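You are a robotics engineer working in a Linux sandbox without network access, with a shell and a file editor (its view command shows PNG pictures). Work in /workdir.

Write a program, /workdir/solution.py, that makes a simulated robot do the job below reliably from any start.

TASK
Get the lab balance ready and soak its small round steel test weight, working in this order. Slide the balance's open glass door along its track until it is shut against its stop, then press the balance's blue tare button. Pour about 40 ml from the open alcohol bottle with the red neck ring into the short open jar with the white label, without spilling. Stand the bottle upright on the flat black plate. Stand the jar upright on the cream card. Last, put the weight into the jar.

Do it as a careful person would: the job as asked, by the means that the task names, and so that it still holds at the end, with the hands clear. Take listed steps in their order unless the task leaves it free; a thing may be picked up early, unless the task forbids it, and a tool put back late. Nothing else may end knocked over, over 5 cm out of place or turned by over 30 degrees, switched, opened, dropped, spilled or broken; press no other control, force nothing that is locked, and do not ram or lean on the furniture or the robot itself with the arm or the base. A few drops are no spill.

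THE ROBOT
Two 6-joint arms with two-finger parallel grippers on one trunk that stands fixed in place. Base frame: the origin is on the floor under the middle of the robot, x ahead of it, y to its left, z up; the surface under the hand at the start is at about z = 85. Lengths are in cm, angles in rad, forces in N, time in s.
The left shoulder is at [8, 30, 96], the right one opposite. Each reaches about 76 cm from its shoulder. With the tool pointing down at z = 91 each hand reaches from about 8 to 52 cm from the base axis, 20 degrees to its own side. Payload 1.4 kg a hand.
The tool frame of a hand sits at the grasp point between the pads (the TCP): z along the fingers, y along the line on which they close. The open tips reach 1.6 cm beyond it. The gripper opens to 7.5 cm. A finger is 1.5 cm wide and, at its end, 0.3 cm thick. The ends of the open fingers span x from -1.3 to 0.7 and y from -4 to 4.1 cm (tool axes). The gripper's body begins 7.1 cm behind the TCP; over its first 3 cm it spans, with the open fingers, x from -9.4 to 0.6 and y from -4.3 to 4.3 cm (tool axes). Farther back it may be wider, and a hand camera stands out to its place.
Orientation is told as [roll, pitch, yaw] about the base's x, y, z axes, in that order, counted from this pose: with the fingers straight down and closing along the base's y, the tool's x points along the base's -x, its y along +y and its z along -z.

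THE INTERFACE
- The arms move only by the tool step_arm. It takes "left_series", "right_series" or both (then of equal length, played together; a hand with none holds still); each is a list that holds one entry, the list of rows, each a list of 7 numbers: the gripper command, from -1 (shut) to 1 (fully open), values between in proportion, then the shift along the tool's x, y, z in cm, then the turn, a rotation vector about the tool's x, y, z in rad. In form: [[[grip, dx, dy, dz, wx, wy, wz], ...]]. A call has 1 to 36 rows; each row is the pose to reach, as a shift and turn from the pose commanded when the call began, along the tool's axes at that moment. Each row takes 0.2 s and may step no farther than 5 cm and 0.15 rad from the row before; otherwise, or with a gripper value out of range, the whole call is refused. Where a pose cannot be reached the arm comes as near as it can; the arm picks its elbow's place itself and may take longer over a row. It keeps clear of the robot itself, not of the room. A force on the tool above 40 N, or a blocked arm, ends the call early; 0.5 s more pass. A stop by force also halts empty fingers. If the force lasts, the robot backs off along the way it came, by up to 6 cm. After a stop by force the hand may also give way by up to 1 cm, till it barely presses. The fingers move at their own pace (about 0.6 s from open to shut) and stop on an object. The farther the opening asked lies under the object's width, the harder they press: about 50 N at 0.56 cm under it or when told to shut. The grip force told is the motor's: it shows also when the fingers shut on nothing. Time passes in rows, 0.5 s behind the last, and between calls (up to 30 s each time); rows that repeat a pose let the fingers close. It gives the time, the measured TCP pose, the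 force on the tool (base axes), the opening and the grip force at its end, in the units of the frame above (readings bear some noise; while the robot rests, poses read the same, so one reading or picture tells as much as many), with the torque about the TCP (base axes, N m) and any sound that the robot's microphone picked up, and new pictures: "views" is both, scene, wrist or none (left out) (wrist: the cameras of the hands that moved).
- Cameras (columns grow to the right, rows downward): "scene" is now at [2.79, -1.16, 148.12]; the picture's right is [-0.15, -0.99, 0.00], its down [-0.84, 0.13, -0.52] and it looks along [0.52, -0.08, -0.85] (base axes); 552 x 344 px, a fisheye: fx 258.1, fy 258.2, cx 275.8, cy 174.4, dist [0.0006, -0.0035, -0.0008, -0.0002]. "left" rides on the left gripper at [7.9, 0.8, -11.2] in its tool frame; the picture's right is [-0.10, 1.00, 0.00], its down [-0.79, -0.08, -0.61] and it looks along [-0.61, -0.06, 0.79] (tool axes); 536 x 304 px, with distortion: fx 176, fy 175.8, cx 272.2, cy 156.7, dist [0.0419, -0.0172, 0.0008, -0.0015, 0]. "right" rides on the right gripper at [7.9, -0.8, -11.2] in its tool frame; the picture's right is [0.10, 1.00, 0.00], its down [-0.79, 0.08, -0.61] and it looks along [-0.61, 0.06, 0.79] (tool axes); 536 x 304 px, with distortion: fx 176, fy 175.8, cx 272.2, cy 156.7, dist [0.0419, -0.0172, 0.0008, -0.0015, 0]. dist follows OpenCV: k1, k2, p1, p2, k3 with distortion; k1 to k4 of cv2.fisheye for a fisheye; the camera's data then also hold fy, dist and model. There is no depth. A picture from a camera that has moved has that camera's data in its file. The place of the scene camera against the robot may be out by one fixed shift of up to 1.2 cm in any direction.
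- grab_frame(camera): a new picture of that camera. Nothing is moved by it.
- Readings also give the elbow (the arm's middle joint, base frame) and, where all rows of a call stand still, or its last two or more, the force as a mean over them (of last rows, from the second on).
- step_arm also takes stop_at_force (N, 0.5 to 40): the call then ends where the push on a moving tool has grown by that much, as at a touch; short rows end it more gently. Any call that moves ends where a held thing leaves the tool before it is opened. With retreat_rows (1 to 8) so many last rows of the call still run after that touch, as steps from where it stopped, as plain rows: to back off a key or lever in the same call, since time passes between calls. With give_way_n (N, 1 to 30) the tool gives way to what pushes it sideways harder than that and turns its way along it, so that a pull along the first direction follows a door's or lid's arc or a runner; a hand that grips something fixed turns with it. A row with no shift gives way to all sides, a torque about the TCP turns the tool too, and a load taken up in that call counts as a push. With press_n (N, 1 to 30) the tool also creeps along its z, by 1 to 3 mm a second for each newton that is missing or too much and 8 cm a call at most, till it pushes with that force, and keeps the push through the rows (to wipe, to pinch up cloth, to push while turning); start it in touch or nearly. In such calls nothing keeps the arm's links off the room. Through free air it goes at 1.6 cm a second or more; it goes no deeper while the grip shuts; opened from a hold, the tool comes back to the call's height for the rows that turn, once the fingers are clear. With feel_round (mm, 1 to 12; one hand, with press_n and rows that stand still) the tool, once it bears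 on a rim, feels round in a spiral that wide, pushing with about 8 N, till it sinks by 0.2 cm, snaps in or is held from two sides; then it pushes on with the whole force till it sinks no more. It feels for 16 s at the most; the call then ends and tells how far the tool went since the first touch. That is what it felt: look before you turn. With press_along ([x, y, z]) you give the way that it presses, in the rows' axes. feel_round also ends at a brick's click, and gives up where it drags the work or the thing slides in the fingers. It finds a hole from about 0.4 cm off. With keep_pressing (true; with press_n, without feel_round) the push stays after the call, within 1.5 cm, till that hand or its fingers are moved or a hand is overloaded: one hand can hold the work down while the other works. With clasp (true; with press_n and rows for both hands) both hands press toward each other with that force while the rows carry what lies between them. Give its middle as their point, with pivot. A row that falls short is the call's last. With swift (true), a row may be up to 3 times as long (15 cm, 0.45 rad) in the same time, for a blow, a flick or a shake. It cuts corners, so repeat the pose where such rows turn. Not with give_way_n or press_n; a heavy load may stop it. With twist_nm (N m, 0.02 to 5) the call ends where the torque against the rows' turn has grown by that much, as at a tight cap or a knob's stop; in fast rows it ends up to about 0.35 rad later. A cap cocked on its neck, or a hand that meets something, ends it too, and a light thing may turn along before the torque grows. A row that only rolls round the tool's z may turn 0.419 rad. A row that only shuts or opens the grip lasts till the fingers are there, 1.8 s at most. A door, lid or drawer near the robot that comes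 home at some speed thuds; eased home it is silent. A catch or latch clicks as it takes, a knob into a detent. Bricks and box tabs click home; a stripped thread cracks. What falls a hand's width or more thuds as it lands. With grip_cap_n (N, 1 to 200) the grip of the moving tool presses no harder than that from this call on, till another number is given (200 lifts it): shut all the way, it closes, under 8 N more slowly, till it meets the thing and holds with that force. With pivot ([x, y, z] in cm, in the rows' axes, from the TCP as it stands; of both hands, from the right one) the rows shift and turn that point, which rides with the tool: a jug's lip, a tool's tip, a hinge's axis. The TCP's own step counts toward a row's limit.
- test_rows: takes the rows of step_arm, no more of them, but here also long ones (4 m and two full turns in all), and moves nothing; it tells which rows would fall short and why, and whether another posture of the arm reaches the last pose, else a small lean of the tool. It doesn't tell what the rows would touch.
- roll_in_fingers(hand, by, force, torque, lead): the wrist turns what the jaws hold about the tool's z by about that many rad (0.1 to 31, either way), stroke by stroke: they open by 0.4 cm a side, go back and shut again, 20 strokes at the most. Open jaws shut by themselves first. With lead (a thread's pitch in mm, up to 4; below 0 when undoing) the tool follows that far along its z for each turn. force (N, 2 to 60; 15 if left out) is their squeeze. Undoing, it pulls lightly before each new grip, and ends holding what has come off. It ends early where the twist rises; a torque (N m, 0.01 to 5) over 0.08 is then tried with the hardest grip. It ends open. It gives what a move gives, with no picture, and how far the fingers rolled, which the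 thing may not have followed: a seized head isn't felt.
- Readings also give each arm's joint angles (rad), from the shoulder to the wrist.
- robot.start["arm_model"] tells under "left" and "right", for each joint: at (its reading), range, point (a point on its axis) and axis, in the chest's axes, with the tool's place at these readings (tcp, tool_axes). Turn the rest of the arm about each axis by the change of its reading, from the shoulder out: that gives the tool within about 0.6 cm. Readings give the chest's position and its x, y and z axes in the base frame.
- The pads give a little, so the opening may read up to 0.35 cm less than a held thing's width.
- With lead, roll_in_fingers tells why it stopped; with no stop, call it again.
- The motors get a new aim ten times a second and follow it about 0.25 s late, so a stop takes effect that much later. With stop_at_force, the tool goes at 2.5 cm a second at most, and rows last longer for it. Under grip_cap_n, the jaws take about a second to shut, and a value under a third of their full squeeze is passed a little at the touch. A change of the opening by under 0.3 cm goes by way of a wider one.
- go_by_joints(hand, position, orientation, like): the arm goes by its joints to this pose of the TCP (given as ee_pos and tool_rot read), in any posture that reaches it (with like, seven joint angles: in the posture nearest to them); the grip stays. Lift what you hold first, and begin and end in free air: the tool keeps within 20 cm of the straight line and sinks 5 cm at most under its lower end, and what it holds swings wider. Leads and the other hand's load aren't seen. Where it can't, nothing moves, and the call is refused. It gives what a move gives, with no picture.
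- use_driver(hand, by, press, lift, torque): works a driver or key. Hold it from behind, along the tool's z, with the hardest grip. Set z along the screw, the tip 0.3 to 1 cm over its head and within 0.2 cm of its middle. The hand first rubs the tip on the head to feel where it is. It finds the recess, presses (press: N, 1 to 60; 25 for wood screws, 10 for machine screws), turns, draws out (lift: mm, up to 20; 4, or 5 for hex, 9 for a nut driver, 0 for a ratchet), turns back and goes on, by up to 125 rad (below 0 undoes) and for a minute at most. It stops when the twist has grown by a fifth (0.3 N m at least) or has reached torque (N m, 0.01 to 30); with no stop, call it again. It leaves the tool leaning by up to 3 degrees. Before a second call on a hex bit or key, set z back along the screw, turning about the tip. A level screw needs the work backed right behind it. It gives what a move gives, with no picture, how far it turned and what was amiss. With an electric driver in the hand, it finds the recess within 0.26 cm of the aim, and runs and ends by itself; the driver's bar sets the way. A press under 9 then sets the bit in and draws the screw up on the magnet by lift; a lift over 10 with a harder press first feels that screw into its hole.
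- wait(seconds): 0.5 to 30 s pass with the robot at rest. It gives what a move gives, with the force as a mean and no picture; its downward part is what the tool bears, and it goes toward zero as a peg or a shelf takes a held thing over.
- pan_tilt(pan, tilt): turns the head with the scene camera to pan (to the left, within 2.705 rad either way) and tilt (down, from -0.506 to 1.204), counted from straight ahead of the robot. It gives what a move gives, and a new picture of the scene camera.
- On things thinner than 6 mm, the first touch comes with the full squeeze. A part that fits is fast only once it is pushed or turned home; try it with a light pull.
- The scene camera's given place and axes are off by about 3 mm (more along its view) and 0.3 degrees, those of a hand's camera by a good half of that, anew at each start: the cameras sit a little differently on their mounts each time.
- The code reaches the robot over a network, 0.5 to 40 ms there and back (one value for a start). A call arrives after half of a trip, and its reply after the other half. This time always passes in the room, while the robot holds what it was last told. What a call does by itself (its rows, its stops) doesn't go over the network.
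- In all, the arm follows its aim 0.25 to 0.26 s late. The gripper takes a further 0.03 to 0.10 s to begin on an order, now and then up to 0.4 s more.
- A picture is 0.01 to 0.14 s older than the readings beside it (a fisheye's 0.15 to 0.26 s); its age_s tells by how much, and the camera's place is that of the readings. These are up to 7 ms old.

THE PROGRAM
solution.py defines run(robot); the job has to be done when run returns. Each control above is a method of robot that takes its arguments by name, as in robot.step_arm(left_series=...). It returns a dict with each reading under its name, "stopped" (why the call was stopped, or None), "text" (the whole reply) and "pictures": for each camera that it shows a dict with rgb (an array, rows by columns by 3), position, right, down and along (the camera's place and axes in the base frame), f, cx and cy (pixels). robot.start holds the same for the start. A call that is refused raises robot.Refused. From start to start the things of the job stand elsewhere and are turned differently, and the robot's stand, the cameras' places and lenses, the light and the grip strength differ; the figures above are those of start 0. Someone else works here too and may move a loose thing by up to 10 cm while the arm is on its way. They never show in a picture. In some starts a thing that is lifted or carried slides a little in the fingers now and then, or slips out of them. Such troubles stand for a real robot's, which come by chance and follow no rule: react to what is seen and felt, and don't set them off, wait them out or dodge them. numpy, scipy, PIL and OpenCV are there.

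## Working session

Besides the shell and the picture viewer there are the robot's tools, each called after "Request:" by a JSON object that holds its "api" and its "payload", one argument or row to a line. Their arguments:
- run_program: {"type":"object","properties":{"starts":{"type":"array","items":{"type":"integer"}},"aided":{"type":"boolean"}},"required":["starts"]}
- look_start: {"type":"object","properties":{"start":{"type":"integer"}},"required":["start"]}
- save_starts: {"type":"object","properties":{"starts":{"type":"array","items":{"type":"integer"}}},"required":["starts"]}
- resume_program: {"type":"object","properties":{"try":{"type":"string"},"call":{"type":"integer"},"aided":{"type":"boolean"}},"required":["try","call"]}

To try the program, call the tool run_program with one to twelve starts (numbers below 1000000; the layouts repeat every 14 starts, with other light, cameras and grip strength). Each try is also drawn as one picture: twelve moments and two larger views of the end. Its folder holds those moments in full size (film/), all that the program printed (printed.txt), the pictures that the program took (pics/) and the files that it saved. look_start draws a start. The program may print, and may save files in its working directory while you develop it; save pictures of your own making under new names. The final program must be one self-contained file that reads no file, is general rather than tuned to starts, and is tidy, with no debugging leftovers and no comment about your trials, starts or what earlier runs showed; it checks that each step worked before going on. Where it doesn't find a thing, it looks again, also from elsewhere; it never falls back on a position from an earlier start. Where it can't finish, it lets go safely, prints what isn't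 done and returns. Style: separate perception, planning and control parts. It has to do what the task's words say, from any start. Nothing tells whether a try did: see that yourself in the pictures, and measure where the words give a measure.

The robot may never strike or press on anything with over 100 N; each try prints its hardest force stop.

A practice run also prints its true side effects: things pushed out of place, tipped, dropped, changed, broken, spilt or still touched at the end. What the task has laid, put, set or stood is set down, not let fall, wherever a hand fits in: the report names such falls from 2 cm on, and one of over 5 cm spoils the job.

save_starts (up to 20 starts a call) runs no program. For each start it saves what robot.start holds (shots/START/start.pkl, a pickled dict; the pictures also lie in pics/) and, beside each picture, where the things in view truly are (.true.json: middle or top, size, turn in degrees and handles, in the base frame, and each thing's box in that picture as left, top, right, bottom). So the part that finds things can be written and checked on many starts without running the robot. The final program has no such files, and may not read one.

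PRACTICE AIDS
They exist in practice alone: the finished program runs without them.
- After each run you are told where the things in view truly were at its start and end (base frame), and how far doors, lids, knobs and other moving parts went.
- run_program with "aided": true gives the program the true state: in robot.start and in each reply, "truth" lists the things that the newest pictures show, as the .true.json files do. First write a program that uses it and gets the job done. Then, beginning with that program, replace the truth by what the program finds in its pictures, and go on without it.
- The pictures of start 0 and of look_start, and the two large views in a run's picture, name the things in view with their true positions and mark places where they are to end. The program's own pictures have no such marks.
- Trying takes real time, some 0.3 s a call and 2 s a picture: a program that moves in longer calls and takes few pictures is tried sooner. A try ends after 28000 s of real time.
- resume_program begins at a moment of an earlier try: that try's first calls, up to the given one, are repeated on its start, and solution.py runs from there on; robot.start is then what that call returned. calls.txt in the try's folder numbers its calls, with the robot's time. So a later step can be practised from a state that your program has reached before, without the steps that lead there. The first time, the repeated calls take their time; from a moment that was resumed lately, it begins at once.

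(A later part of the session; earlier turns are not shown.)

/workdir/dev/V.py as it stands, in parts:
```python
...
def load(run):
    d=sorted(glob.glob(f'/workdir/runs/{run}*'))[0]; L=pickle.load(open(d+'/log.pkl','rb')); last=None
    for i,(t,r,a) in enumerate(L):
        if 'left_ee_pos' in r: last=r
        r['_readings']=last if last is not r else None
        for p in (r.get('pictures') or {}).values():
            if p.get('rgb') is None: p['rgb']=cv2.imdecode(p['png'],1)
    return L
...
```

View /tmp/v.png

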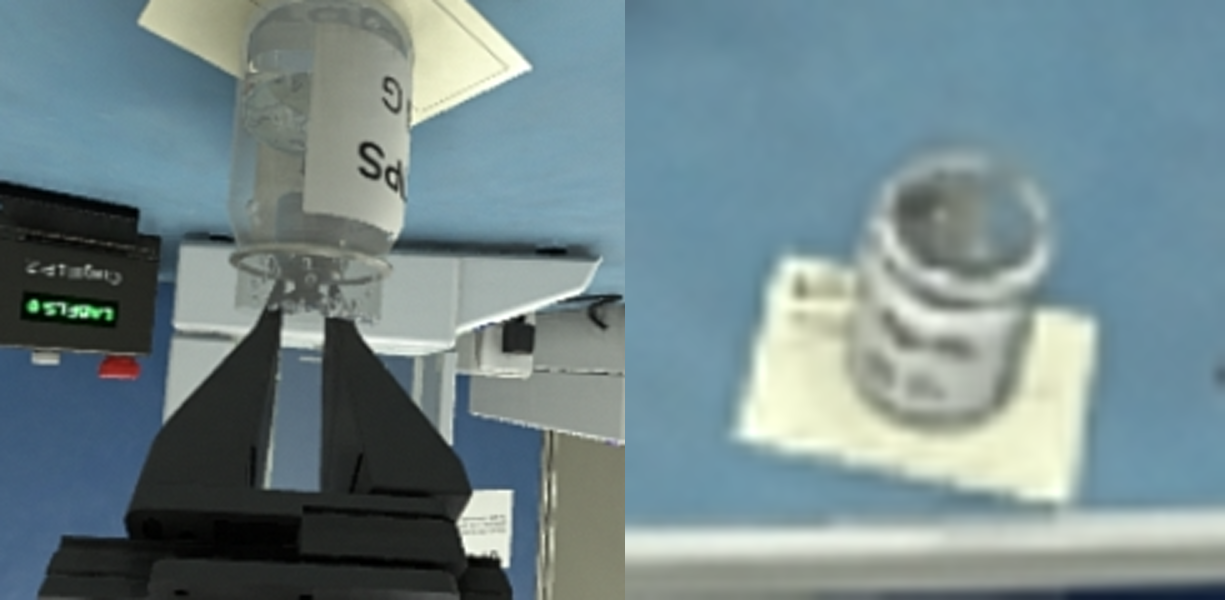

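```bash
cd /workdir/dev; export MALLOC_TRIM_THRESHOLD_=1000000000 MALLOC_MMAP_THRESHOLD_=1000000000; cat lv.py; cat s4.py; python3 s4.py 028 | cut -c1-260
```

```text
# lv.py RUN... : unwrapped bottle before/after and jar after
from rp import *
def unwrap(view,cam,pose,r,top,label=''):
    e=within(pose,cam.p); a0=bearing(e); half=np.arccos(r/norm(level(e)))*.95
    A,Z=np.meshgrid(a0+np.linspace(-half,half,130),np.arange(top,-.01,-.03))
    px=view.pixels(within(cam,carried(pose,np.stack([r*np.cos(A),r*np.sin(A),Z],-1))))
    im=cv2.remap(np.float32(view.rgb[...,::-1]),np.float32(px),None,cv2.INTER_CUBIC)
    im=np.uint8(np.clip(128+3.0*(im-cv2.GaussianBlur(im,(0,0),40)),0,255))
    for z in range(int(top)+1):
        y=int((top-z)/.03); cv2.line(im,(0,y),(8,y),(0,255,255),1); cv2.putText(im,str(z),(9,y+4),0,.35,(0,255,255),1)
    cv2.putText(im,label,(25,12),0,.45,(0,255,0),1); return im
rows=[[],[],[]]
for run in sys.argv[1:]:
    L=load(run)
    def pick(name,start,key,last):
        c=[i for i,(t,r,a) in enumerate(L) if 'est' in r and t.startswith(start) and key in t and 'scene' not in r['pictures'] and r['est']['seen'].get(name) and not r['est']['held'] and norm(r['est']['camera'][0]-r['est']['things'][name][0])<24]
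        i=c[last]; r=L[i][1]; v=View(list(r['pictures'].values())[0]); return v,Pose(*r['est']['camera']),Pose(*r['est']['things'][name])
    rows[0].append(unwrap(*pick('bottle','pour','_grip',0),3.0,9,run[9:]+' before'))
    rows[1].append(unwrap(*pick('bottle','stand','confirm',0),3.0,9,'after'))
    rows[2].append(unwrap(*pick('jar','stand','_grip',0),2.7,9,'jar'))
cv2.imwrite('/tmp/v.png',np.vstack([np.hstack(r) for r in rows]))
# anomalies in runs: things flagged unseen, failed aligns, finds
import sys,glob,re,collections
for d in sorted(glob.glob('/workdir/runs/'+sys.argv[1]+'*')):
    try: T=open(d+'/log.txt').read().split('\n')
    except OSError: continue
    c=collections.Counter(m for l in T for m in re.findall(r' ([a-z]{3})!\d+',l))
    print(d.split('/')[-1],dict(c),'alignF',[l.split()[0] for l in T if 'align False' in l],'find',[' '.join(l.split()[i][:5] for i in (0,2,3,4)) for l in T if ' find ' in l and int(l.split()[0])>9],'takes',sum('TAKE' in l for l in T),[l.split()[0] for l in T if '!!' in l and 'heard' not in l])
028_start100 {'bea': 4, 'bal': 2} alignF [] find ['157 weigh scene False'] takes 3 []
028_start101 {'bal': 3, 'wei': 2, 'jar': 1, 'bea': 1} alignF [] find ['83 bottl scene True', '124 jar scene False', '141 weigh scene False', '145 jar scene False', '160 weigh scene False', '160 card scene False'] takes 4 ['79']
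028_start102 {'wei': 1, 'jar': 1} alignF [] find ['62 jar scene False', '74 weigh scene False', '74 jar scene False', '100 jar scene False', '100 card scene False', '102 jar scene True', '134 weigh scene False'] takes 3 []
028_start103 {'bea': 2, 'bal': 1, 'bot': 11, 'but': 1, 'jar': 1} alignF ['112', '126'] find ['123 bottl scene False', '126 bottl right True', '126 bottl scene False', '153 jar scene False', '161 plate scene False', '220 weigh scene False', '224 weigh scene Fal
028_start104 {'wei': 3} alignF [] find ['95 jar scene False', '113 weigh scene False', '125 weigh scene False', '125 card scene False'] takes 3 []
028_start105 {'bea': 2, 'wei': 1} alignF [] find ['88 jar scene False', '105 plate scene False', '149 weigh scene False'] takes 3 []
028_start106 {'bot': 9, 'bal': 2} alignF ['74'] find ['74 bottl right True', '120 plate scene False', '123 plate scene False', '165 weigh scene False'] takes 4 []
028_start107 {'bea': 3, 'bal': 1, 'kno': 2} alignF [] find ['100 jar scene False', '105 jar scene False', '140 jar scene False', '140 jar scene False', '170 weigh scene False'] takes 3 []
028_start109 {'bea': 4, 'jar': 2, 'wei': 3} alignF [] find ['112 jar scene False', '112 weigh scene False', '122 weigh scene False', '122 card scene False', '125 jar left False', '127 jar scene True', '159 weigh scene False', '161 weigh scene True'] takes 4 []
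028_start111 {'but': 3, 'bea': 1} alignF [] find ['41 beake scene True', '81 plate scene False', '84 plate scene False'] takes 3 []
028_start98 {'bal': 2} alignF [] find ['92 jar scene False', '120 card scene False', '148 weigh scene False', '152 weigh scene False'] takes 3 []
028_start99 {'bal': 1, 'bea': 2} alignF [] find ['86 jar scene False', '124 plate scene False', '127 plate scene False'] takes 3 []
```

```bash
cd /workdir; awk '$1>=52 && $1<=92' runs/028_start106/log.txt | cut -c1-170; echo; awk '$1>=68 && $1<=140' runs/028_start103/log.txt | cut -c1-170; head -12 runs/028_start106/log.txt | cut -c1-170
```

```text
 53 tare/_press_button:2170/align L jar+50 bal+71 bot!34 bea+80 but+96 | d 0.03 0.0 button 
 53   align True [-0.04 -0.02 -0.11] [0.24 0.38 0.01]
 55 !! tare/_press_button:2173 None ['heard: click']
 57   press True
 58 pour/confirm S car+88 pla+85 jar+69 wei+63 bot+57 bal+91 bea+74 but+72 kno+83
 58   TAKE bottle right 2.07 head 17.0 lean 68.0
 62 pour/holding/travel/confirm R fin+96 pla?98 bot!38 bal!61 bea+57 kno+89 | d 0.06 0.1
 63 pour/holding/travel/confirm S car+87 pla+85 jar+68 wei+73 bot+60 bal+90 bea+54 but+89 kno+82
 65 pour/holding/travel/confirm R fin+94 bot!39 car+96 jar+57 bal+73 bea+48 kno+87 | d 0.04 0.1
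 66 pour/holding/travel/confirm S car+89 pla+85 jar+68 wei+74 bot+62 bal+90 but+89 kno+82
 68 pour/holding/_grip:2029/align/confirm R fin+87 bot!28 bal+74 bea+61 kno+97 | d 0.07 0.0
 69 pour/holding/_grip:2029/align/confirm S car+88 pla+84 jar+68 wei+76 bot+64 bal+92 but+90 kno+82
 69   align True [-0.13  0.12 -0.16] [-0.24  0.19  0.22]
 73 pour/holding/_grip:2032/align/confirm R fin+76 bot!23 bal+79 bea?41 kno+93 | d 0.11 0.1
 74 pour/holding/_grip:2032/align/confirm S car+88 pla+79 jar+68 wei+75 bot?51 bal+92 but+90 kno+82
 74   find bottle right True [ 67.71 -11.15  85.  ] [ 65.47 -11.3   85.  ] 0.0 [0.77 0.93]
 74 pour/holding/_grip:2032/align/confirm R fin+76 bot+76 bal+83 bea?44 kno+93 | d 0.04 0.0
 74   align False [ 2.22  0.08 -0.1 ] [-0.08  0.12 -0.07]
 76 pour/holding/confirm S car+88 pla+81 jar+69 wei+76 bot+64 bal+91 but+90 kno+82
 76   TAKE bottle right 2.12 head 17.56 lean 68.0
 78 pour/holding/_grip:2029/align/confirm R fin+89 bot+76 car?84 bal+76 bea+53 kno+93 | d 0.11 0.0
 78   align True [ 0.07 -0.05 -0.09] [-0.09 -0.13 -0.25]
 82 pour/holding/_grip:2032/align/confirm R fin+87 bot+73 bal+77 bea+53 kno+95 | d 0.08 0.0
 82   align True [-0.01  0.12 -0.16] [-0.08  0.1   0.28]
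 86 pour/holding/_grip:2032/align/confirm R fin+89 bot+74 bal+78 bea?55 kno+94 | d 0.17 0.1
 86   align True [-0.01 -0.    0.03] [-0.09 -0.08 -0.33]
 89 pour/holding/_grip:2036 R bot+75 bal+83 bea?54 kno+95 | d 0.09 0.1 | tilt 1.5 z 1.10
 92 pour/travel/confirm R bot+72 car+95 wei+68 bal+85 | d 0.21 0.2 | tilt 0.2 z 2.18

 68 pour/confirm S car+94 jar+59 wei+85 pla+90 bot+64 bal+94 bea+67 but+75 kno+76
 68   TAKE bottle right 3.81 head 4.66 lean 68.0
 72 pour/holding/travel/confirm R fin+95 pla+94 bot+74 bal+78 bea+53 kno+96 | d 0.08 0.3
 74 pour/holding/travel/confirm R fin+98 pla+92 bot+77 car+97 bal+74 bea+60 kno+95 | d 0.05 0.1
 76 pour/holding/_grip:2029/align/confirm R fin+97 pla+97 bot+73 car+97 bal!64 bea+54 kno+95 | d 0.24 0.1
 76   align True [ 0.04  0.26 -0.16] [ 0.3  -0.27  0.13]
 78 pour/holding/_grip:2032/align/confirm R fin+96 bot+81 bal+83 bea+60 kno+88 | d 0.13 0.1
 78   align True [-0.    0.08 -0.05] [0.17 0.25 0.09]
 80 pour/holding/_grip:2032/align/confirm R fin+95 bot+77 bal+80 bea+51 kno+74 | d 0.12 0.0
 80   align True [ 0.03  0.08 -0.13] [0.04 0.05 0.12]
 83 pour/holding/_grip:2036 R bot+83 bal+79 bea+53 kno+80 | d 0.11 0.1 | tilt 1.3 z 1.45
 85 pour/travel/confirm R bot!32 car?99 jar+59 bal+76 wei+57 | d 0.22 0.1 | tilt 1.6 z 3.65
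 91 pour/_pour_out:2213/align/confirm R bot!35 jar+62 bal+88 wei+69 | d 0.20 0.1 | tilt 3.2 z 3.69
 95 pour/_pour_out:2213/align/confirm R bot!26 jar+64 bal+87 wei+66 | d 0.05 0.0 | tilt 3.9 z 3.71
 99 pour/_pour_out:2213/align/confirm R bot!33 jar+66 bal+79 wei+74 | d 0.02 0.0 | tilt 3.4 z 3.67
 99   align True [0.68 0.31 1.47] [ 1.42 -3.11  0.01]
 99   POUR (False, array([53.67, 11.98, 85.  ])) 1.67 56.35 111.35 2.8 tilt 3.42
104 pour/empty_hands/set_down:2058/align R bot!29 bal+75 kno+68 | d 0.19 0.2 | tilt 5.6 z 3.55
108 pour/empty_hands/set_down:2058/align R bot!32 bal+75 kno+60 | d 0.06 0.1 | tilt 5.7 z 3.57
112 pour/empty_hands/set_down:2058/align R bot!32 bal+74 kno+70 | d 0.09 0.1 | tilt 5.9 z 3.61
112   align False [1.13 0.45 2.9 ] [ 1.73 -5.65  0.19]
114 pour/empty_hands/set_down:2061 R bot!37 bal+76 kno+66 | d 0.05 0.1 | tilt 6.8 z 3.54
116 pour/empty_hands/set_down:2061 R bot!32 bal+78 kno+66 | d 0.06 0.1 | tilt 7.6 z 3.51
118 pour/empty_hands/set_down:2061 R bot!32 bal+70 kno+66 | d 0.06 0.1 | tilt 8.3 z 3.55
123 pour/holding/confirm S car+94 jar+58 wei+82 pla+97 bot?55 bal+93 but+93 kno+72
123   find bottle scene False [ 68.61 -16.    85.  ]   [0.56 0.21]
123   TAKE bottle right 3.89 head 4.6 lean 68.0
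125 pour/holding/_grip:2029/align/confirm R fin+97 pla?94 bot!25 bal+85 bea+64 kno+93 | d 0.04 0.0
126 pour/holding/_grip:2029/align/confirm S car+94 jar+59 wei+82 pla+71 bot?23 bal+93 bea?63 but+93 kno+73
126   find bottle right True [ 68.61 -16.    85.  ] [ 67.15 -17.63  85.  ] 0.0 [0.74 0.95]
126 pour/holding/_grip:2029/align/confirm R fin+97 pla?92 bot+76 bal+85 bea+64 kno+93 | d 0.01 0.0
126   align False [ 1.31  1.5  -0.19] [ 0.11 -0.04 -0.18]
126   find bottle scene False [ 67.18 -17.63  85.  ]   [0.77 0.95]
126   TAKE bottle right 3.84 head -4.56 lean 68.0
128 pour/holding/_grip:2029/align/confirm R fin+94 pla+96 bot+76 bal+89 bea+55 kno+86 | d 0.09 0.0
128   align True [0.24 0.04 0.05] [-0.13 -0.07  0.42]
132 pour/holding/_grip:2032/align/confirm R fin+93 bot+79 bal+75 bea+68 kno+72 | d 0.18 0.1
132   align True [0.08 0.1  0.07] [ 0.   -0.29 -0.25]
135 pour/holding/_grip:2032/align/confirm R fin+82 bot+79 bal+73 bea+60 | d 0.14 0.0
135   align True [ 0.01 -0.07 -0.08] [-0.05  0.28 -0.19]
138 pour/holding/_grip:2036 R bot+79 bal+74 bea+57 | d 0.05 0.0 | tilt 1.4 z 1.36
140 pour/travel/confirm R bot+83 bal+66 kno+89 | d 0.12 0.1 | tilt 1.2 z 2.47
  6   find balance scene True None [76.88 18.15 85.  ] 0.0 [0.92 1.  ]
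  6   find card scene True None [49.45  8.05 85.  ] 0.0 [0.9 1. ]
  6   find plate scene True None [ 50.11 -13.22  85.  ] 0.0 [0.85 1.  ]
  6   find bottle scene True None [ 67.18 -10.84  85.  ] 0.0 [0.54 1.  ]
  6   find jar scene True None [53.68 19.42 85.  ] 0.0 [0.73 1.  ]
  6   find beaker scene True None [ 60.17 -24.6   85.  ] 0.0 [0.74 1.  ]
  6   find weight scene True None [46.36 39.55 85.  ] 0.0 [0.71 1.  ]
  6 survey/head_pictures S car+90 pla+85 jar+70 wei+71 bot+57 bal+92 bea+74 but+94 kno+95
  6   DOOR right 4.2 0.0 86.0
  8 shut_door/ready R fin+96 pla+93 car+80 bot+58 jar+48 bal+71 bea+72 | d 0.42 4.0 gap 10.81 
 10 shut_door/ready R fin+79 pla+90 car+84 bot!33 jar+56 wei+72 bal+84 bea+71 kno+90 | d 0.18 0.2 gap 10.88 
 14 shut_door/_push_door:2126/align R fin+82 bal+67 kno+97 | d 0.51 0.3 gap 10.81 
```

```bash
cd /workdir; cat src/1f_scene.py
```

```text
def spreads(turn, shift):
    return np.r_[np.full(3, turn * DEG), np.full(3, shift)]


def adjusted(belief, frame, name):
    """A frame moved by a small unknown turn and shift along its own axes."""
    change, (p, R) = belief[name], frame.pose
    return Frame(joined(frame.pose, Pose(change[3:], rot(change[:3]))),
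                 frame.effects + [(name, np.vstack([turns(p, R.T), slides(R.T)]))])


class TrueArm:
    """Where an arm truly is: its readings, with what the belief holds of their errors."""

    OFFSETS = np.array([0.4, 0.35, 0.15, 2.3, 1.9, 2.4]) * DEG
    SAG = np.array([0, 0.95, 1.4, 1.5, 8.5, 0]) * 1e-2 * DEG
    HAND_MIDDLE = np.array([-3.0, 0.0, -12.0])
    DRIFT = spreads(0.12, 0.12)

    def __init__(self, belief, side, kinematics, reading):
        self.belief, self.side, self.kinematics = belief, side, kinematics
        self.reading, self.opening = reading, OPEN
        belief.reset((side, "base"), 0, spreads(0.55, 1.0))
        belief.reset((side, "offsets"), 0, self.OFFSETS)
        belief.reset((side, "drift"), 0, self.DRIFT)
        belief.reset((side, "mount"), 0, spreads(0.17, 0.17))
        # The readings are calibrated to give the tool's place, though not its turn, in the first posture.
        tool = self.tool()
        gains = belief.motions(tool.effects, tool.pose.p)[3:]
        belief.learn(gains, np.eye(3) / 0.5 ** 2, (reading.p - tool.pose.p) / 0.5 ** 2, 0)

    def note(self, reading, opening):
        """Take in new readings; the farther the arm has moved, the less is known of their error."""
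        keep = np.exp(-norm(self.kinematics.joints(reading) - self.kinematics.joints(self.reading)) / 0.3)
        self.belief.loosen((self.side, "drift"), self.DRIFT * np.sqrt(1 - keep ** 2), keep)
        self.reading, self.opening = reading, opening

    def tool(self, reading=None):
        """The frame of the tool when the readings give this pose."""
        reading, kinematics = reading or self.reading, self.kinematics
        joints = kinematics.joints(reading)
        plain, points, axes = kinematics.forward(joints)
        sag = self.SAG * (np.cross(axes, carried(plain, self.HAND_MIDDLE) - points) @ -UP)
        bent, points, axes = kinematics.forward(joints + sag + self.belief[self.side, "offsets"])
        base = adjusted(self.belief, Frame(Pose(kinematics.base, np.eye(3)), []), (self.side, "base"))
        pose = joined(base.pose, shifted(joined(bent, relative(plain, reading)), -kinematics.base))
        frame = Frame(pose, base.effects + [((self.side, "offsets"), turns(points, axes))])
        return adjusted(self.belief, frame, (self.side, "drift"))

    def reading_for(self, pose):
        """What the readings give when the tool truly has this pose."""
        reading = pose
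        for _ in range(3):
            reading = joined(reading, relative(self.tool(reading).pose, pose))
        return reading

    def camera(self, view):
        tool = self.tool()
        frame = Frame(joined(tool.pose, relative(self.reading, view.pose)), tool.effects)
        return adjusted(self.belief, frame, (self.side, "mount"))

    def bodies(self):
        pose = self.tool().pose
        return [(hand_body(self.opening), pose), (forearm_body(self.kinematics.posture(pose)[1]), STANDING)]


Held = namedtuple("Held", "side name pose")


class Look:
    """One picture, from the camera named source; seen tells of each thing whether it was in its place."""

    def __init__(self, source, picture):
        self.source, self.view = source, View(picture)
        self.edges, self.seen = Edges(self.view), {}


class Scene:
    """Estimates from the pictures where the things, the hands and the cameras truly are."""

    def __init__(self, kinematics, readings):
        self.belief = Belief()
        self.belief.reset("head", 0, spreads(0.35, 0.6))
        self.arms = {side: TrueArm(self.belief, side, kinematics[side], readings[side]) for side in SIDES}
        self.rests, self.handled = {}, set()
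        self.held = self.bench = self.clutter = None

    def resting(self):
        """The names of the known things that are in no hand."""
        return [name for name in self.rests if not (self.held and name == self.held.name)]

    def camera(self, look):
        if look.source in SIDES:
            return self.arms[look.source].camera(look.view)
        return adjusted(self.belief, Frame(look.view.pose, []), "head")

    def thing(self, name):
        if self.held and name == self.held.name:
            tool = adjusted(self.belief, self.arms[self.held.side].tool(), "held")
            return Frame(joined(tool.pose, self.held.pose), tool.effects)
        owner = "balance" if name in ("button", "knob") else name
        x, y, yaw = self.belief[owner]
        pose = Pose(np.array([x, y, BENCH]), rot(UP * yaw))
        effects = [(owner, np.vstack([slides(np.eye(3)[:2]), turns(pose.p, UP[None])]))]
        if name == "knob":
            pose = shifted(pose, -self.belief["gap"] * pose.R[:, 0])
            effects.append(("gap", slides(-pose.R.T[:1])))
        return Frame(joined(pose, self.rests[owner]), effects)

    def expect(self, name, place, spread, rest=STANDING):
        """Believe a thing to be at place (x, y, yaw), resting on the bench in this way."""
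        self.belief.reset(name, place, (spread, spread, 5 * DEG))
        self.rests[name] = rest

    def expect_gap(self, gap, spread):
        """Believe the door to stand open by so much."""
        self.belief.reset("gap", gap, [spread])

    def take(self, side, name):
        """The thing is now between the pads, which have centred it."""
        tool, thing = self.arms[side].tool().pose, relative(self.arms[side].tool().pose, self.thing(name).pose)
        square = swing(thing.R[:, 2], unit(thing.R[:, 2] * (1, 0, 1)))
        self.held = Held(side, name, Pose(square @ thing.p * (1, 0, 1), square @ thing.R))
        self.belief.reset("held", 0, (0.4 * DEG, 0.6 * DEG, 0.4 * DEG, 0.1, 0.05, 0.1))
        self.handled.add(name)

    def release(self, spread, height=0.0):
        """The held thing now rests this high over the bench, about below where it was held."""
        name, pose = self.held.name, self.thing(self.held.name).pose
        self.held = None
        if name == "weight" and lies(pose):
            self.expect(name, (*(pose.p + WEIGHT_MIDDLE * pose.R[:, 2])[:2], bearing(pose.R[:, 2])), spread, LYING)
        else:
            self.expect(name, (*pose.p[:2], 0), spread, shifted(STANDING, height * UP))

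    def forget(self, name):
        """The thing is no longer in a hand or on the bench."""
        self.held = None if self.held and self.held.name == name else self.held
        self.rests.pop(name, None)

    def _solids(self, but):
        """The arms and the things that can hide another."""
        names = {"balance", "bottle", "jar", "weight"} & set(self.rests) - {but}
        return ([(BODIES[name], self.thing(name).pose) for name in names]
                + [body for arm in self.arms.values() for body in arm.bodies()])

    def _orient(self, look):
        """Learn the camera's turn from upright lines and from those along the bench and the balance."""
        camera, ends = self.camera(look), look.edges.segments()
        far = camera.pose.p + 150 * look.view.sights(ends.mean(1)) @ camera.pose.R.T
        others = [(BODIES[name], self.thing(name).pose) for name in FLATS if name in self.rests]
        for body, pose in self._solids("balance") + others:
            free = ~body.covers(within(pose, camera.pose.p), within(pose, far), 0.5)
            ends, far = ends[free], far[free]
        if len(ends) >= 8:
            gains = np.vstack([self.belief.gains(camera.effects)[:3], self.belief.gains([("room", [[1.0]])]),
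                               self.belief.gains([("balance", UP[:, None])])])
            doubt = np.eye(5) * (0.15 * DEG) ** 2
            directions = [self.belief["room"][0], self.belief["balance"][2]]
            evidence = fit_directions(ends, directions, self.belief.about(gains) + doubt, look.view, camera.pose)
            self.belief.learn(gains, *evidence, doubt)

    def _match(self, look, name, loose=0):
        """Fit a thing near its believed place, loosened by these spreads; also gives a way to learn from it."""
        camera = self.camera(look)
        if name == "fingers":
            arm = self.arms[look.source]
            thing, body = arm.tool(), fingertips_body(arm.opening)
        else:
            thing, body = self.thing(name), BODIES[name]
        solids = self._solids("balance" if name in ("button", "knob") else name)

        def hidden(points):
            if name == "fingers":
                return within(thing.pose, points)[:, 2] < -1.3
            return np.any([solid.covers(within(pose, camera.pose.p), within(pose, points), 0.15)
                           for solid, pose in solids], 0)

        fit = OutlineFit(look.edges, camera.pose, body, thing.pose, hidden)
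        gains = self.belief.motions(thing.effects, fit.middle) - self.belief.motions(camera.effects, fit.middle)
        doubt = np.diag(spreads(0.1 + body.error / body.size / DEG, body.error + 0.3 / fit.scale) ** 2)
        match = fit.match(self.belief.about(gains) + doubt + np.diag(np.zeros(6) + np.square(loose)))
        if name in SHAPES:
            # The edges of glass and of bright steel tell little of a thing's size, and so of its range.
            doubt[3:, 3:] += 0.025 ** 2 * np.outer(fit.middle - camera.pose.p, fit.middle - camera.pose.p)
        return match, lambda: self.belief.learn(gains, match.information, match.pull, doubt)

    def _fits(self, name, match):
        return match.quality > LEAST_QUALITY["lying weight" if name == "weight" and lies(match.pose) else name]

    def _sight(self, look, name):
        """Whether a thing is in its place (None if too little of it would show), learning from it if so."""
        match, learn = self._match(look, name)
        if self._fits(name, match) and match.shown > 0.25:
            learn()
            return True
        return False if match.shown > 0.55 else None

    def _sight_held(self, look):
        """Like _sight, for the held thing, which may have slid in the fingers."""
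        name, tool = self.held.name, self.arms[self.held.side].tool().pose
        before, body = self.thing(name).pose, BODIES[name]
        firm, learn = self._match(look, name)
        downward = np.r_[spreads(4, 0.1)[:5], 0.4 + 0.25 * body.size]
        for slide, margin in ((downward, 0.07), (spreads(7, 0.7), 0.15)):
            loose = self._match(look, name, slide)[0] if firm.quality < 0.92 - margin else firm
            if loose.quality > max(firm.quality + margin, LEAST_QUALITY[name]) and (
                    norm(carried(loose.pose, body.middle) - carried(before, body.middle)) > 0.25
                    or norm(loose.pose.R[:, 2] - before.R[:, 2]) > 0.25 / body.size):
                self.held = self.held._replace(pose=relative(tool, loose.pose))
                self.belief.reset("held", 0, spreads(2, 0.2))
                firm, learn = self._match(look, name)
        if firm.quality > LEAST_QUALITY[name]:
            learn()
        return firm.quality > LEAST_QUALITY[name]

    def observe(self, look):
        """Learn from all that a picture shows of the things that are known."""
        holds = self.held and self.held.side == look.source
        if look.source in SIDES and not holds and self.arms[look.source].opening > 2.5:
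            self._sight(look, "fingers")
        if holds:
            look.seen[self.held.name] = self._sight_held(look)
        self._orient(look)
        eye, balance = self.camera(look).pose.p, self.thing("balance").pose
        names = sorted(self.resting(), key=lambda name: norm(self.thing(name).pose.p - eye) + 99 * (name == "beaker"))
        if unit(within(balance, eye) - Balance.BUTTON) @ Balance.PANEL_NORMAL > 0.35:
            names.append("button")
        if within(balance, eye)[1] > Balance.KNOB_SHUT[1]:
            names.append("knob")
        for name in names:
            if name in self.rests:
                self.belief.loosen(name, (0.02, 0.02, 0.03 * DEG))
            look.seen[name] = self._sight(look, name)

    def calibrate(self, look):
        """Observe with a hand's camera whose error is little known, but only if the things then fit."""
        belief = self.belief.copy()
        self.observe(look)
        seen = [answer for name, answer in look.seen.items() if answer is not None and name != "beaker"]
        good = sum(seen) >= max(2, 0.7 * len(seen))
        if not good:
            self.belief.restore(belief)
        return good

    def _materials(self, look, but):
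        """The picture's colour classes, with the known things and all beside the bench counted as clear."""
        camera, view = self.camera(look).pose, look.view
        classes = colour_classes(view, camera)
        flats = [(BODIES[name], self.thing(name).pose) for name in FLATS if name in self.rests and name != but]
        known = np.max([silhouette(view, camera, body, pose) for body, pose in self._solids(but) + flats], 0)
        known = cv2.dilate(known, np.ones((3, 3), np.uint8))
        rays = view.sights(np.moveaxis(np.indices(view.size), 0, -1)).swapaxes(0, 1) @ camera.R.T
        spots = camera.p + rays * ((BENCH - camera.p[2]) / np.minimum(rays[..., 2:], -0.01))
        beside = np.zeros_like(known) if self.bench is None else ~self.bench.holds(spots)
        explained = np.float32(known | beside)
        for material in ("white", "grey", "steel", "glint"):
            classes[material] *= 1 - 0.5 * explained
        return dict(classes, clear=np.maximum(classes["mat"], 0.8 * explained))

    def _possible(self, look, name, feet):
        """Those of these places on the bench where the picture could show the thing."""
        feet = feet[self.bench.holds(feet, 2.5)]
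        for other in set(self.rests) & {"balance", "bottle", "jar", "beaker"} - {name} if name in SHAPES else ():
            local = within(self.thing(other).pose, feet + 4 * UP)
            feet = feet[~np.any([part.holds(local, SHAPES[name].radius - 0.8) for part in BODIES[other].parts], 0)]
        if name == "weight":
            # Much else looks like a small grey blob, so keep to the hands' reach and to what was free mat.
            feet = feet[np.min([norm(feet - arm.kinematics.base) for arm in self.arms.values()], 0) < 67]
            if look.source == "scene" and name in self.rests and self.clutter:
                feet = feet[self.clutter.distance(feet + UP) > 0.5]
        return feet

    def find(self, look, name, around=None, radius=14.0, elsewhere=False):
        """Search a picture for a thing: all over the bench, round a point, or there but not at it."""
        camera, template, by_hand = self.camera(look).pose, TEMPLATES[name], look.source in SIDES
        feet = self._possible(look, name, bench_grid(np.array([35.0, 0, 0]), 80, template.step) if around is None
                              else bench_grid(around, radius, template.step))
        classes, belief, rests, options = self._materials(look, name), self.belief.copy(), dict(self.rests), []
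        for spot, score in likely_places(look.view, camera, classes, template, feet):
            if score < template.least - 0.2 * by_hand or (elsewhere and norm(spot[:2] - around[:2]) < 2.5):
                continue
            postures = [(spot + (0, 0, yaw * DEG), STANDING) for yaw in (range(-12, 13, 3) if template.span else [0])]
            if name == "weight" and score > template.least and (by_hand or name in self.handled):
                postures.append((lying_place(look.view, camera, classes, spot), LYING))
            for place, rest in postures:
                self.expect(name, place, 0.4 * template.step + 0.3, rest)
                match = self._match(look, name)[0]
                if self._fits(name, match) and match.shown > 0.4:
                    options.append((score + match.quality, place, rest))
        if not options:
            self.belief.restore(belief)
            self.rests = rests
            return False
        _, place, rest = max(options, key=lambda option: option[0])
        self.expect(name, place, 0.4 * template.step + 0.3, rest)
        learn = self._match(look, name)[1]
        self.belief.loosen(name, (4, 4, 10 * DEG))
        learn()
        look.seen[name] = True
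        return True

    def find_moved(self, look):
        """Search an observed picture for the loose things that were not in their places."""
        for name in self.resting():
            if name != "balance" and look.seen[name] is False:
                self.find(look, name, self.thing(name).pose.p)
        if "beaker" not in self.rests:
            self.find(look, "beaker")

    def survey(self, look):
        """Find in a picture of the head's camera what is not known yet."""
        camera = self.camera(look).pose
        corners = mat_corners(look.view, camera, colour_classes(look.view, camera))
        self.bench = Convex(corners if self.bench is None else np.vstack([corners, self.bench.corners]))
        for name in TEMPLATES:
            if name not in self.rests:
                self.find(look, name)
        if "room" not in self.belief and "balance" in self.rests:
            self.belief.reset("room", main_direction(look.edges, camera), [1.5 * DEG])
            self.expect_gap(0.7 * Balance.TRACK, 3.0)
        if "balance" in self.rests:
            self.observe(look)
            camera = self.camera(look).pose
            self.clutter = Clutter(look.view, camera, self._materials(look, None), self.bench)
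```

```bash
cd /workdir/dev; export MALLOC_TRIM_THRESHOLD_=1000000000 MALLOC_MMAP_THRESHOLD_=1000000000; cat V.py; cat rp.py; python3 V.py 028_start103 2 1.2 bottle 83 85 99 118; python3 - <<'E'
import pickle,numpy as np
L=pickle.load(open('../runs/028_start103/log.pkl','rb'))
for i in range(81,123): r=L[i][1]; print(i,L[i][0][-30:],r['right_opening'],r['right_grip_force'],np.round(r['right_ee_pos'],1),np.round(r['right_ft_force'],0)) if L[i][2]['tool']=='step_arm' else 0
E
```

```text
# V.py RUN ncols scale name|- idx...   overlays of the logged estimates (name: crop round that thing)
from g1 import *
def load(run):
    d=sorted(glob.glob(f'/workdir/runs/{run}*'))[0]; L=pickle.load(open(d+'/log.pkl','rb')); last=None
    for i,(t,r,a) in enumerate(L):
        if 'left_ee_pos' in r: last=r
        r['_readings']=last if last is not r else None
        for p in (r.get('pictures') or {}).values():
            if p.get('rgb') is None: p['rgb']=cv2.imdecode(p['png'],1)
    return L
def draw(L,i,sc,name,w=420,h=460,marks=True):
    t,r,a=L[i]; k,p=list(r['pictures'].items())[0]; v=View(p); im=big(v,sc); e=r.get('est')
    if e:
        cam=Pose(*e['camera'])
        for n,q in e['things'].items():
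            if marks: overlay(im,v,cam,BODIES[n],Pose(*q),sc,{True:(0,255,0),False:(0,0,255),None:(0,200,255)}[e['seen'].get(n)])
    if name!='-' and e: im=cut(im,v,v.pixels(within(cam,carried(Pose(*e['things'][name]),BODIES[name].middle))),sc,w,h)
    elif k!='scene': im=np.ascontiguousarray(im[::-1,::-1])
    cv2.putText(im,'%d %s'%(i,t[-40:]),(4,14),0,.45,(0,255,255),1,cv2.LINE_AA); return im
if __name__=='__main__':
    L=load(sys.argv[1]); sc=float(sys.argv[3])
    grid([draw(L,abs(int(i)),sc,sys.argv[4],marks=int(i)>0) for i in sys.argv[5:]],int(sys.argv[2]))
# offline replay of the perception events of a logged run
from V import *
NAMES={'bottle': 'alcohol bottle', 'jar': 'nozzle tip jar', 'beaker': 'lab beaker', 'weight': 'test weight', 'plate': 'black shim plate', 'card': 'lot card'}
def rpose(r,side): return Pose(np.array(r[side+'_ee_pos'],float),Rotation.from_euler('xyz',r[side+'_tool_rot']).as_matrix()@FINGERS_DOWN)
def fresh(L):
    s=L[0][1]; chest=np.array(s['chest position'])
    return Scene({k:Kinematics(s['arm_model'][k],chest) for k in SIDES},{k:rpose(s,k) for k in SIDES})
def mklook(L,i):
    k,p=list(L[i][1]['pictures'].items())[0]; l=Look(k,p); l.index=i; return l
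def replay(L,upto=10**9,scene=None,first=0):
    """yields (call, method, args, result, scene)"""
    scene=scene or fresh(L); looks={}
    for i,side,name,args,kw in L[0][1]['events']:
        if i>upto: break
        if i<first: continue
        a=[]
        for kind,x in args:
            if kind=='look':
                if x not in looks: looks={k:v for k,v in looks.items() if k>x-8}; looks[x]=mklook(L,x)
                x=looks[x]
            a.append((x[0][2] if name=='release' else Pose(*x)) if kind=='pose' else x)
        yield i,name,a,getattr(scene.arms[side] if name=='note' else scene,name)(*a,**kw),scene
def at_look(L,i):
    """the scene as logged after look i"""
    sc=fresh(L); e=L[i][1]['est']; b=e['belief']; sc.belief.restore((dict(b[0]),b[1].copy(),b[2].copy()))
    sc.rests={n:Pose(*p) for n,p in e['rests'].items()}; r=L[i][1]['_readings'] or L[i][1]
    if e['held']: sc.held=Held(e['held'][0],e['held'][1],Pose(*e['held'][2]))
    for k,a in sc.arms.items(): a.reading=rpose(r,k); a.opening=r[k+'_opening']
    return sc
81 ur/holding/_grip:2032/_shut_on 6.1 30.6 [ 66.6 -16.8  93.3] [-4.  0.  1.]
82 pour/holding/_grip:2035 6.1 30.7 [ 66.3 -16.9  94.8] [ 3.  1. -4.]
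84 pour/travel 5.32 28.9 [61.4 -3.  97. ] [-4. -2. -0.]
86 pour/travel 5.32 29.2 [57.6  3.2 97. ] [-3. -3.  1.]
87 pour/_pour_out:2212/_tip 5.31 29.3 [57.6  3.3 97. ] [2. 1. 4.]
88 pour/_pour_out:2213/align 5.31 29.0 [57.6  3.4 96.9] [-1. -2.  4.]
89 pour/_pour_out:2213/align 5.31 29.2 [57.6  3.4 96.9] [ 1. -0.  4.]
90 pour/_pour_out:2213/align 5.31 28.3 [57.6  3.5 97. ] [-2. -3.  3.]
92 pour/_pour_out:2213/align 5.31 28.2 [57.6  3.6 97. ] [0. 1. 4.]
93 pour/_pour_out:2213/align 5.31 28.9 [57.6  3.6 97. ] [ 2. -0.  4.]
94 pour/_pour_out:2213/align 5.31 28.2 [57.6  3.6 97. ] [4. 1. 4.]
96 pour/_pour_out:2213/align 5.32 28.2 [57.5  3.6 97. ] [-3. -1.  2.]
97 pour/_pour_out:2213/align 5.32 28.4 [57.6  3.5 97. ] [2. 0. 4.]
98 pour/_pour_out:2213/align 5.32 28.3 [57.5  3.6 96.9] [2. 0. 4.]
100 ur/empty_hands/withdraw/travel 5.32 27.9 [ 67.  -15.5  96.7] [-6. -0.  3.]
101 mpty_hands/set_down:2058/align 5.29 27.6 [ 67.3 -15.9  96.6] [-3.  0.  5.]
102 mpty_hands/set_down:2058/align 5.29 28.2 [ 67.4 -16.2  96.7] [0. 1. 6.]
103 mpty_hands/set_down:2058/align 5.29 27.6 [ 67.4 -16.4  96.7] [-4. -0.  4.]
105 mpty_hands/set_down:2058/align 5.29 27.7 [ 67.6 -16.3  96.7] [-5. -0.  4.]
106 mpty_hands/set_down:2058/align 5.29 28.0 [ 67.6 -16.3  96.7] [-5. -1.  4.]
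107 mpty_hands/set_down:2058/align 5.29 28.1 [ 67.6 -16.3  96.7] [-1.  0.  4.]
109 mpty_hands/set_down:2058/align 5.29 28.0 [ 67.6 -16.4  96.7] [-2.  1.  6.]
110 mpty_hands/set_down:2058/align 5.29 28.2 [ 67.7 -16.4  96.7] [-2.  1.  5.]
111 mpty_hands/set_down:2058/align 5.29 28.0 [ 67.7 -16.3  96.7] [-4. -0.  4.]
113 pour/empty_hands/set_down:2060 5.29 27.1 [ 67.8 -16.4  96.6] [0. 1. 7.]
115 pour/empty_hands/set_down:2060 5.29 27.6 [ 67.7 -16.2  96.5] [-2. -1.  8.]
117 pour/empty_hands/set_down:2060 5.28 27.0 [ 67.9 -16.4  96.5] [-6. -2.  9.]
119 pour/empty_hands/set_down:2065 5.28 26.5 [ 68.  -16.4  96.9] [-2.  0.  1.]
120 pour/empty_hands/set_down:2066 5.28 27.2 [ 68.  -16.4  97. ] [0. 1. 0.]
121 pour/empty_hands/set_down:2066 7.47 0.8 [ 68.  -16.4  97. ] [ 0. -0. -0.]
122 pour/empty_hands/set_down:2067 7.47 0.1 [ 61.1 -17.   97.5] [ 4.  0. -1.]
```

View /tmp/v.png

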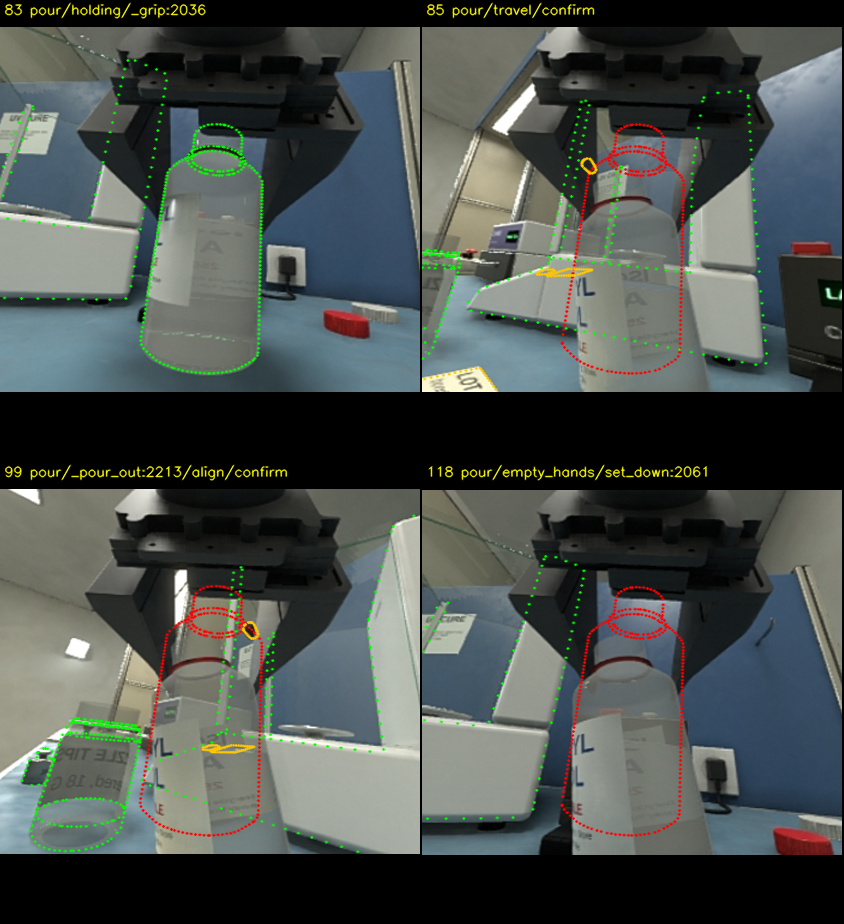

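```bash
cd /workdir; cat src/1c_edges.py | sed -n '/^class OutlineFit/,/^def /p'; cat src/3_control.py; grep -n "SHAPES = \|WIDTHS\|LEAST_QUALITY =" -A3 src/0_base.py src/1b_bodies.py src/1c_edges.py | head -50
```

```text
class OutlineFit:
    """Fits a body's outline to a picture's edges. A move is a turn about the body's middle and a shift."""

    def __init__(self, edges, camera, body, pose, hidden):
        self.edges, self.camera, self.body, self.pose, self.hidden = edges, camera, body, pose, hidden
        self.view, self.middle = edges.view, carried(pose, body.middle)
        self.scale = self.view.focal[0] / norm(self.middle - camera.p)

    def _pixels(self, points):
        return self.view.pixels(within(self.camera, points))

    def _moved(self, move):
        turn = rot(move[:3])
        return Pose(self.middle + move[3:] + turn @ (self.pose.p - self.middle), turn @ self.pose.R)

    def _outline(self, pose, spacing):
        """The visible points of the outline, their pixels and normals, and the share that is visible."""
        count = int(np.clip(self.scale * self.body.size * (5 + 4 * len(self.body.rings)) / spacing, 40, 600 / spacing))
        points, tangents = self.body.outline(within(pose, self.camera.p), count)
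        points, tangents = carried(pose, points), tangents @ pose.R.T
        pixels = self._pixels(points)
        shown = self.view.shows(pixels, 4) & ~self.hidden(points)
        along = unit(self._pixels(points + 0.01 * tangents) - pixels + 1e-9)
        return points[shown], pixels[shown], along[shown, ::-1] * (1, -1), shown.mean()

    def _search(self, covariance):
        """The likeliest of the shifts that the covariance allows."""
        points, _, normals, _ = self._outline(self.pose, 5)
        if len(points) < 10:
            return np.zeros(6)
        frame = swing(UP, unit(self.middle - self.camera.p))
        spread = frame.T @ covariance[3:, 3:] @ frame
        steps = np.array([1, 1, min(norm(self.middle - self.camera.p) / self.body.size, 5)]) * 1.5 / self.scale
        counts = np.minimum(3 * np.sqrt(np.diag(spread)) / steps, 60).astype(int)
        shifts = np.stack(np.meshgrid(*[np.arange(-n, n + 1) * s for n, s in zip(counts, steps)]), -1).reshape(-1, 3)
        odds = (shifts @ np.linalg.inv(spread + np.diag(steps ** 2) / 9) * shifts).sum(1)
        shifts, odds = shifts[odds < 10] @ frame.T, odds[odds < 10]
        scores = np.concatenate([self.edges.nearness(self._pixels(points + part[:, None]), normals)
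                                 for part in np.array_split(shifts, len(shifts) // 3000 + 1)])
        return np.r_[0, 0, 0, shifts[(scores - 0.006 * odds).argmax()]]

    def match(self, covariance):
        """Where the body shows, near its expected pose, and what that tells about the move."""
        move, prior = self._search(covariance), np.linalg.inv(covariance)
        for reach in (3, 3, 2.5, 2, 2, 1.5):
            points, pixels, normals, shown = self._outline(self._moved(move), 2.5)
            if len(points) < 10:
                return Match(self.pose, 0.0, 0.0, None, None)
            offsets, strength = self.edges.beside(pixels, normals, reach)
            gains = np.stack([((self._pixels(points + 0.01 * axis) - pixels) * normals).sum(1) / 0.01
                              for axis in np.eye(3)], -1)
            gains = np.c_[np.cross(points - self.middle - move[3:], gains), gains]
            noise = 0.6 + 0.5 * self.body.error * self.scale
            weights = strength / (1 + (offsets / reach * 2.5) ** 2) ** 2 / noise ** 2 * min(1, 40 / len(points))
            information = gains.T @ (gains * weights[:, None])
            pull = gains.T @ (weights * offsets) + information @ move
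            move = np.linalg.solve(prior + information, pull)
        quality = np.mean(np.minimum(strength * 3, 1) * np.exp(-(offsets / 1.2) ** 2))
        return Match(self._moved(move), quality, shown, information, pull)


def fit_directions(ends, directions, covariance, view, camera):
# ======================================================================================
# Control
# ======================================================================================

class Link:
    """The robot's calls, with the newest readings kept and the clicks that were heard counted."""

    def __init__(self, robot):
        self.robot, self.readings, self.clicks = robot, robot.start, 0

    def call(self, tool, **arguments):
        try:
            reply = getattr(self.robot, tool)(**arguments)
        except self.robot.Refused as refusal:
            raise Failed(f"the robot refused {tool}: {refusal}")
        if "left_ee_pos" in reply:
            self.readings = reply
        self.clicks += "click" in reply["text"]
        return reply

    def pose(self, side):
        R = Rotation.from_euler("xyz", self.readings[side + "_tool_rot"]).as_matrix() @ FINGERS_DOWN
        return Pose(np.array(self.readings[side + "_ee_pos"], float), R)


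def paced(path, speed, spin, extra=0.0):
    """Split a path, counted extra cm longer, into calls of poses 0.2 s apart that start and end gently."""
    turns = rotvec(path.R[1:] @ np.swapaxes(path.R[:-1], 1, 2))
    rows = np.maximum((norm(np.diff(path.p, axis=0)) + extra / len(turns)) / speed, norm(turns) / spin) / 0.2
    rows = np.r_[0, np.cumsum(rows + 1e-6)]
    ends = np.linspace(0, rows[-1], int(rows[-1] / 27) + 2)
    for low, high in zip(ends, ends[1:]):
        count = int(np.ceil(high - low)) + 2
        pace = np.r_[np.minimum(np.minimum(np.arange(count) + 1, count - np.arange(count)), 3), 0]
        index = np.interp(low + (high - low) * np.cumsum(pace) / pace.sum(), rows, np.arange(len(rows)))
        whole = np.minimum(index.astype(int), len(turns) - 1)
        part = (index - whole)[:, None]
        yield Pose(path.p[whole] + part * (path.p[whole + 1] - path.p[whole]),
                   rot(part * turns[whole]) @ path.R[whole])


class Arm:
    """Moves one arm to true poses. Its joints are springs with friction, so the commands lead them."""

    STIFFNESS = np.array([8000, 8000, 8000, 1000, 1000, 1000.0])
    PLAY = np.array([0.24, 0.2, 0.3, 0.42, 0.34, 0.27]) * DEG
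    MOST_TRIM = np.array([0.7, 1.2, 1.2, 2.0, 1.0, 1.0]) * DEG

    def __init__(self, link, true):
        self.link, self.true, self.side, self.kinematics = link, true, true.side, true.kinematics
        self.command, self.grip, self.force = true.reading, 1.0, np.zeros(3)

    @property
    def pose(self):
        return self.true.tool().pose

    @property
    def opening(self):
        return self.true.opening

    def _lead(self, q, force):
        """By how much the joints' commands must lead for the tool to exert this force."""
        tool, points, axes = self.kinematics.forward(q)
        return np.cross(axes, tool.p - points) @ force / self.STIFFNESS

    def _play(self, q):
        """By how much the commands must lead for the joints to move; the shoulder's friction grows with its load."""
        reach = norm(level(carried(self.kinematics.forward(q)[0], TrueArm.HAND_MIDDLE) - self.kinematics.base))
        return self.PLAY + np.eye(6)[1] * 0.019 * DEG * max(reach - self.kinematics.shoulder[0] - 22, 0)

    def _led(self, reading, lead):
        """The command that is ahead of a reading by these joint angles."""
        q = self.kinematics.joints(reading)
        led = np.clip(q + lead, *(self.kinematics.limits.T + [[0.02], [-0.02]]))
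        plain, ahead = self.kinematics.forward(q)[0], self.kinematics.forward(led)[0]
        return Pose(reading.p + ahead.p - plain.p, ahead.R @ plain.R.T @ reading.R)

    def _trim(self):
        """How far the joints' commands are ahead of their readings, beyond what the force needs."""
        q = self.kinematics.joints(self.true.reading)
        return self.kinematics.joints(self.command) - q - self._lead(q, self.force)

    def _send(self, poses, **options):
        """Play commanded poses; False if the robot ended the call early."""
        steps = through(self.command, *poses, spacing=4.8, turn=0.145)
        for first in range(1, len(steps.p), 36):
            part, (p, R) = at(steps, slice(first, first + 36)), self.command
            rows = np.c_[np.full(len(part.p), self.grip), (part.p - p) @ R, rotvec(R.T @ part.R)]
            reply = self.link.call("step_arm", **{self.side + "_series": [rows.tolist()]}, **options)
            ended = reply["stopped"] or "out of reach" in reply["text"]
            if ended:
                self.link.call("wait", seconds=0.6)
            self.true.note(self.link.pose(self.side), self.link.readings[self.side + "_opening"])
            if ended:
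                self.command, self.force = self.true.reading, np.zeros(3)
                return False
            self.command = at(part, -1)
        return True

    def follow(self, path, speed=15.0, spin=0.6, force=None, fresh=False):
        """Move along a path, the tool's push changing to force on the way. fresh forgets the trim."""
        force = self.force if force is None else np.array(force, float)
        for poses in paced(path, speed, spin, norm(force - self.force) / 1.5):
            q, trim = self.kinematics.joints(self.true.reading), self._trim()
            most = self._play(q)
            play = np.clip(trim, -most, most)
            trim = np.clip(0 if fresh else 0.8 * (trim - play), -self.MOST_TRIM, self.MOST_TRIM)
            commands = []
            for p, R, push in zip(poses.p, poses.R, np.linspace(self.force, force, len(poses.p) + 1)[1:]):
                reading = self.true.reading_for(Pose(p, R))
                goal = self.kinematics.joints(reading)
                most = self._play(goal)
                play, q = np.clip(play + 6 * (goal - q), -most, most), goal
                commands.append(self._led(reading, play + trim + self._lead(q, push)))
            self.force = force
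            if not self._send(commands):
                return False
        return True

    def move(self, *poses, **how):
        return self.follow(through(self.pose, *poses), **how)

    def settle(self, goal, tolerance=0.15, tries=4):
        """In free air, correct until the tool is at goal; gives the distance that is left."""
        for _ in range(tries):
            if norm(self.pose.p - goal.p) < tolerance and norm(rotvec(self.pose.R @ goal.R.T)) < tolerance * 4 * DEG:
                break
            self.move(goal, speed=5.0, spin=0.3)
        return norm(self.pose.p - goal.p)

    def set_opening(self, width, **options):
        grip = float(np.clip(2 * width / OPEN - 1, -1, 1))
        if grip > self.grip and norm(rotvec(self.command.R @ self.true.reading.R.T)) > 2 * DEG:
            # A strained arm would spring when the fingers open.
            self.force = np.zeros(3)
            self._send([self.true.reading] * 3)
        if grip != self.grip:
            self.grip = grip
            self._send([self.command] * 4, **options)


src/0_base.py:42:SHAPES = {
src/0_base.py-43-    "bottle": Round((2.68, 0), (3.1, 0.34), (3.1, 9.55), (2.66, 10.1), (1.67, 10.9), (1.67, 12.8)),
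src/0_base.py-44-    "jar": Round((2.5, 0), (2.8, 0.4), (2.8, 6.55), (2.5, 7.2), (2.35, 7.7), (2.35, 8.8)),
src/0_base.py-45-    "beaker": Round((3.5, 0), (3.5, 9.0), (3.8, 9.5)),
--
src/0_base.py:52:WIDTHS = {"bottle": 6.2, "jar": 5.6, "weight": 1.5}
src/0_base.py-53-LIP_RADIUS = 1.5
src/0_base.py-54-MOUTH_RADIUS = 2.15
src/0_base.py-55-WEIGHT_HEAD, WEIGHT_MIDDLE = 3.3, 1.5
--
src/1b_bodies.py:123:LEAST_QUALITY = {"balance": 0.65, "button": 0.62, "knob": 0.5, "card": 0.62, "plate": 0.6, "bottle": 0.43,
src/1b_bodies.py-124-                 "jar": 0.42, "beaker": 0.48, "weight": 0.56, "lying weight": 0.33, "fingers": 0.7}
```

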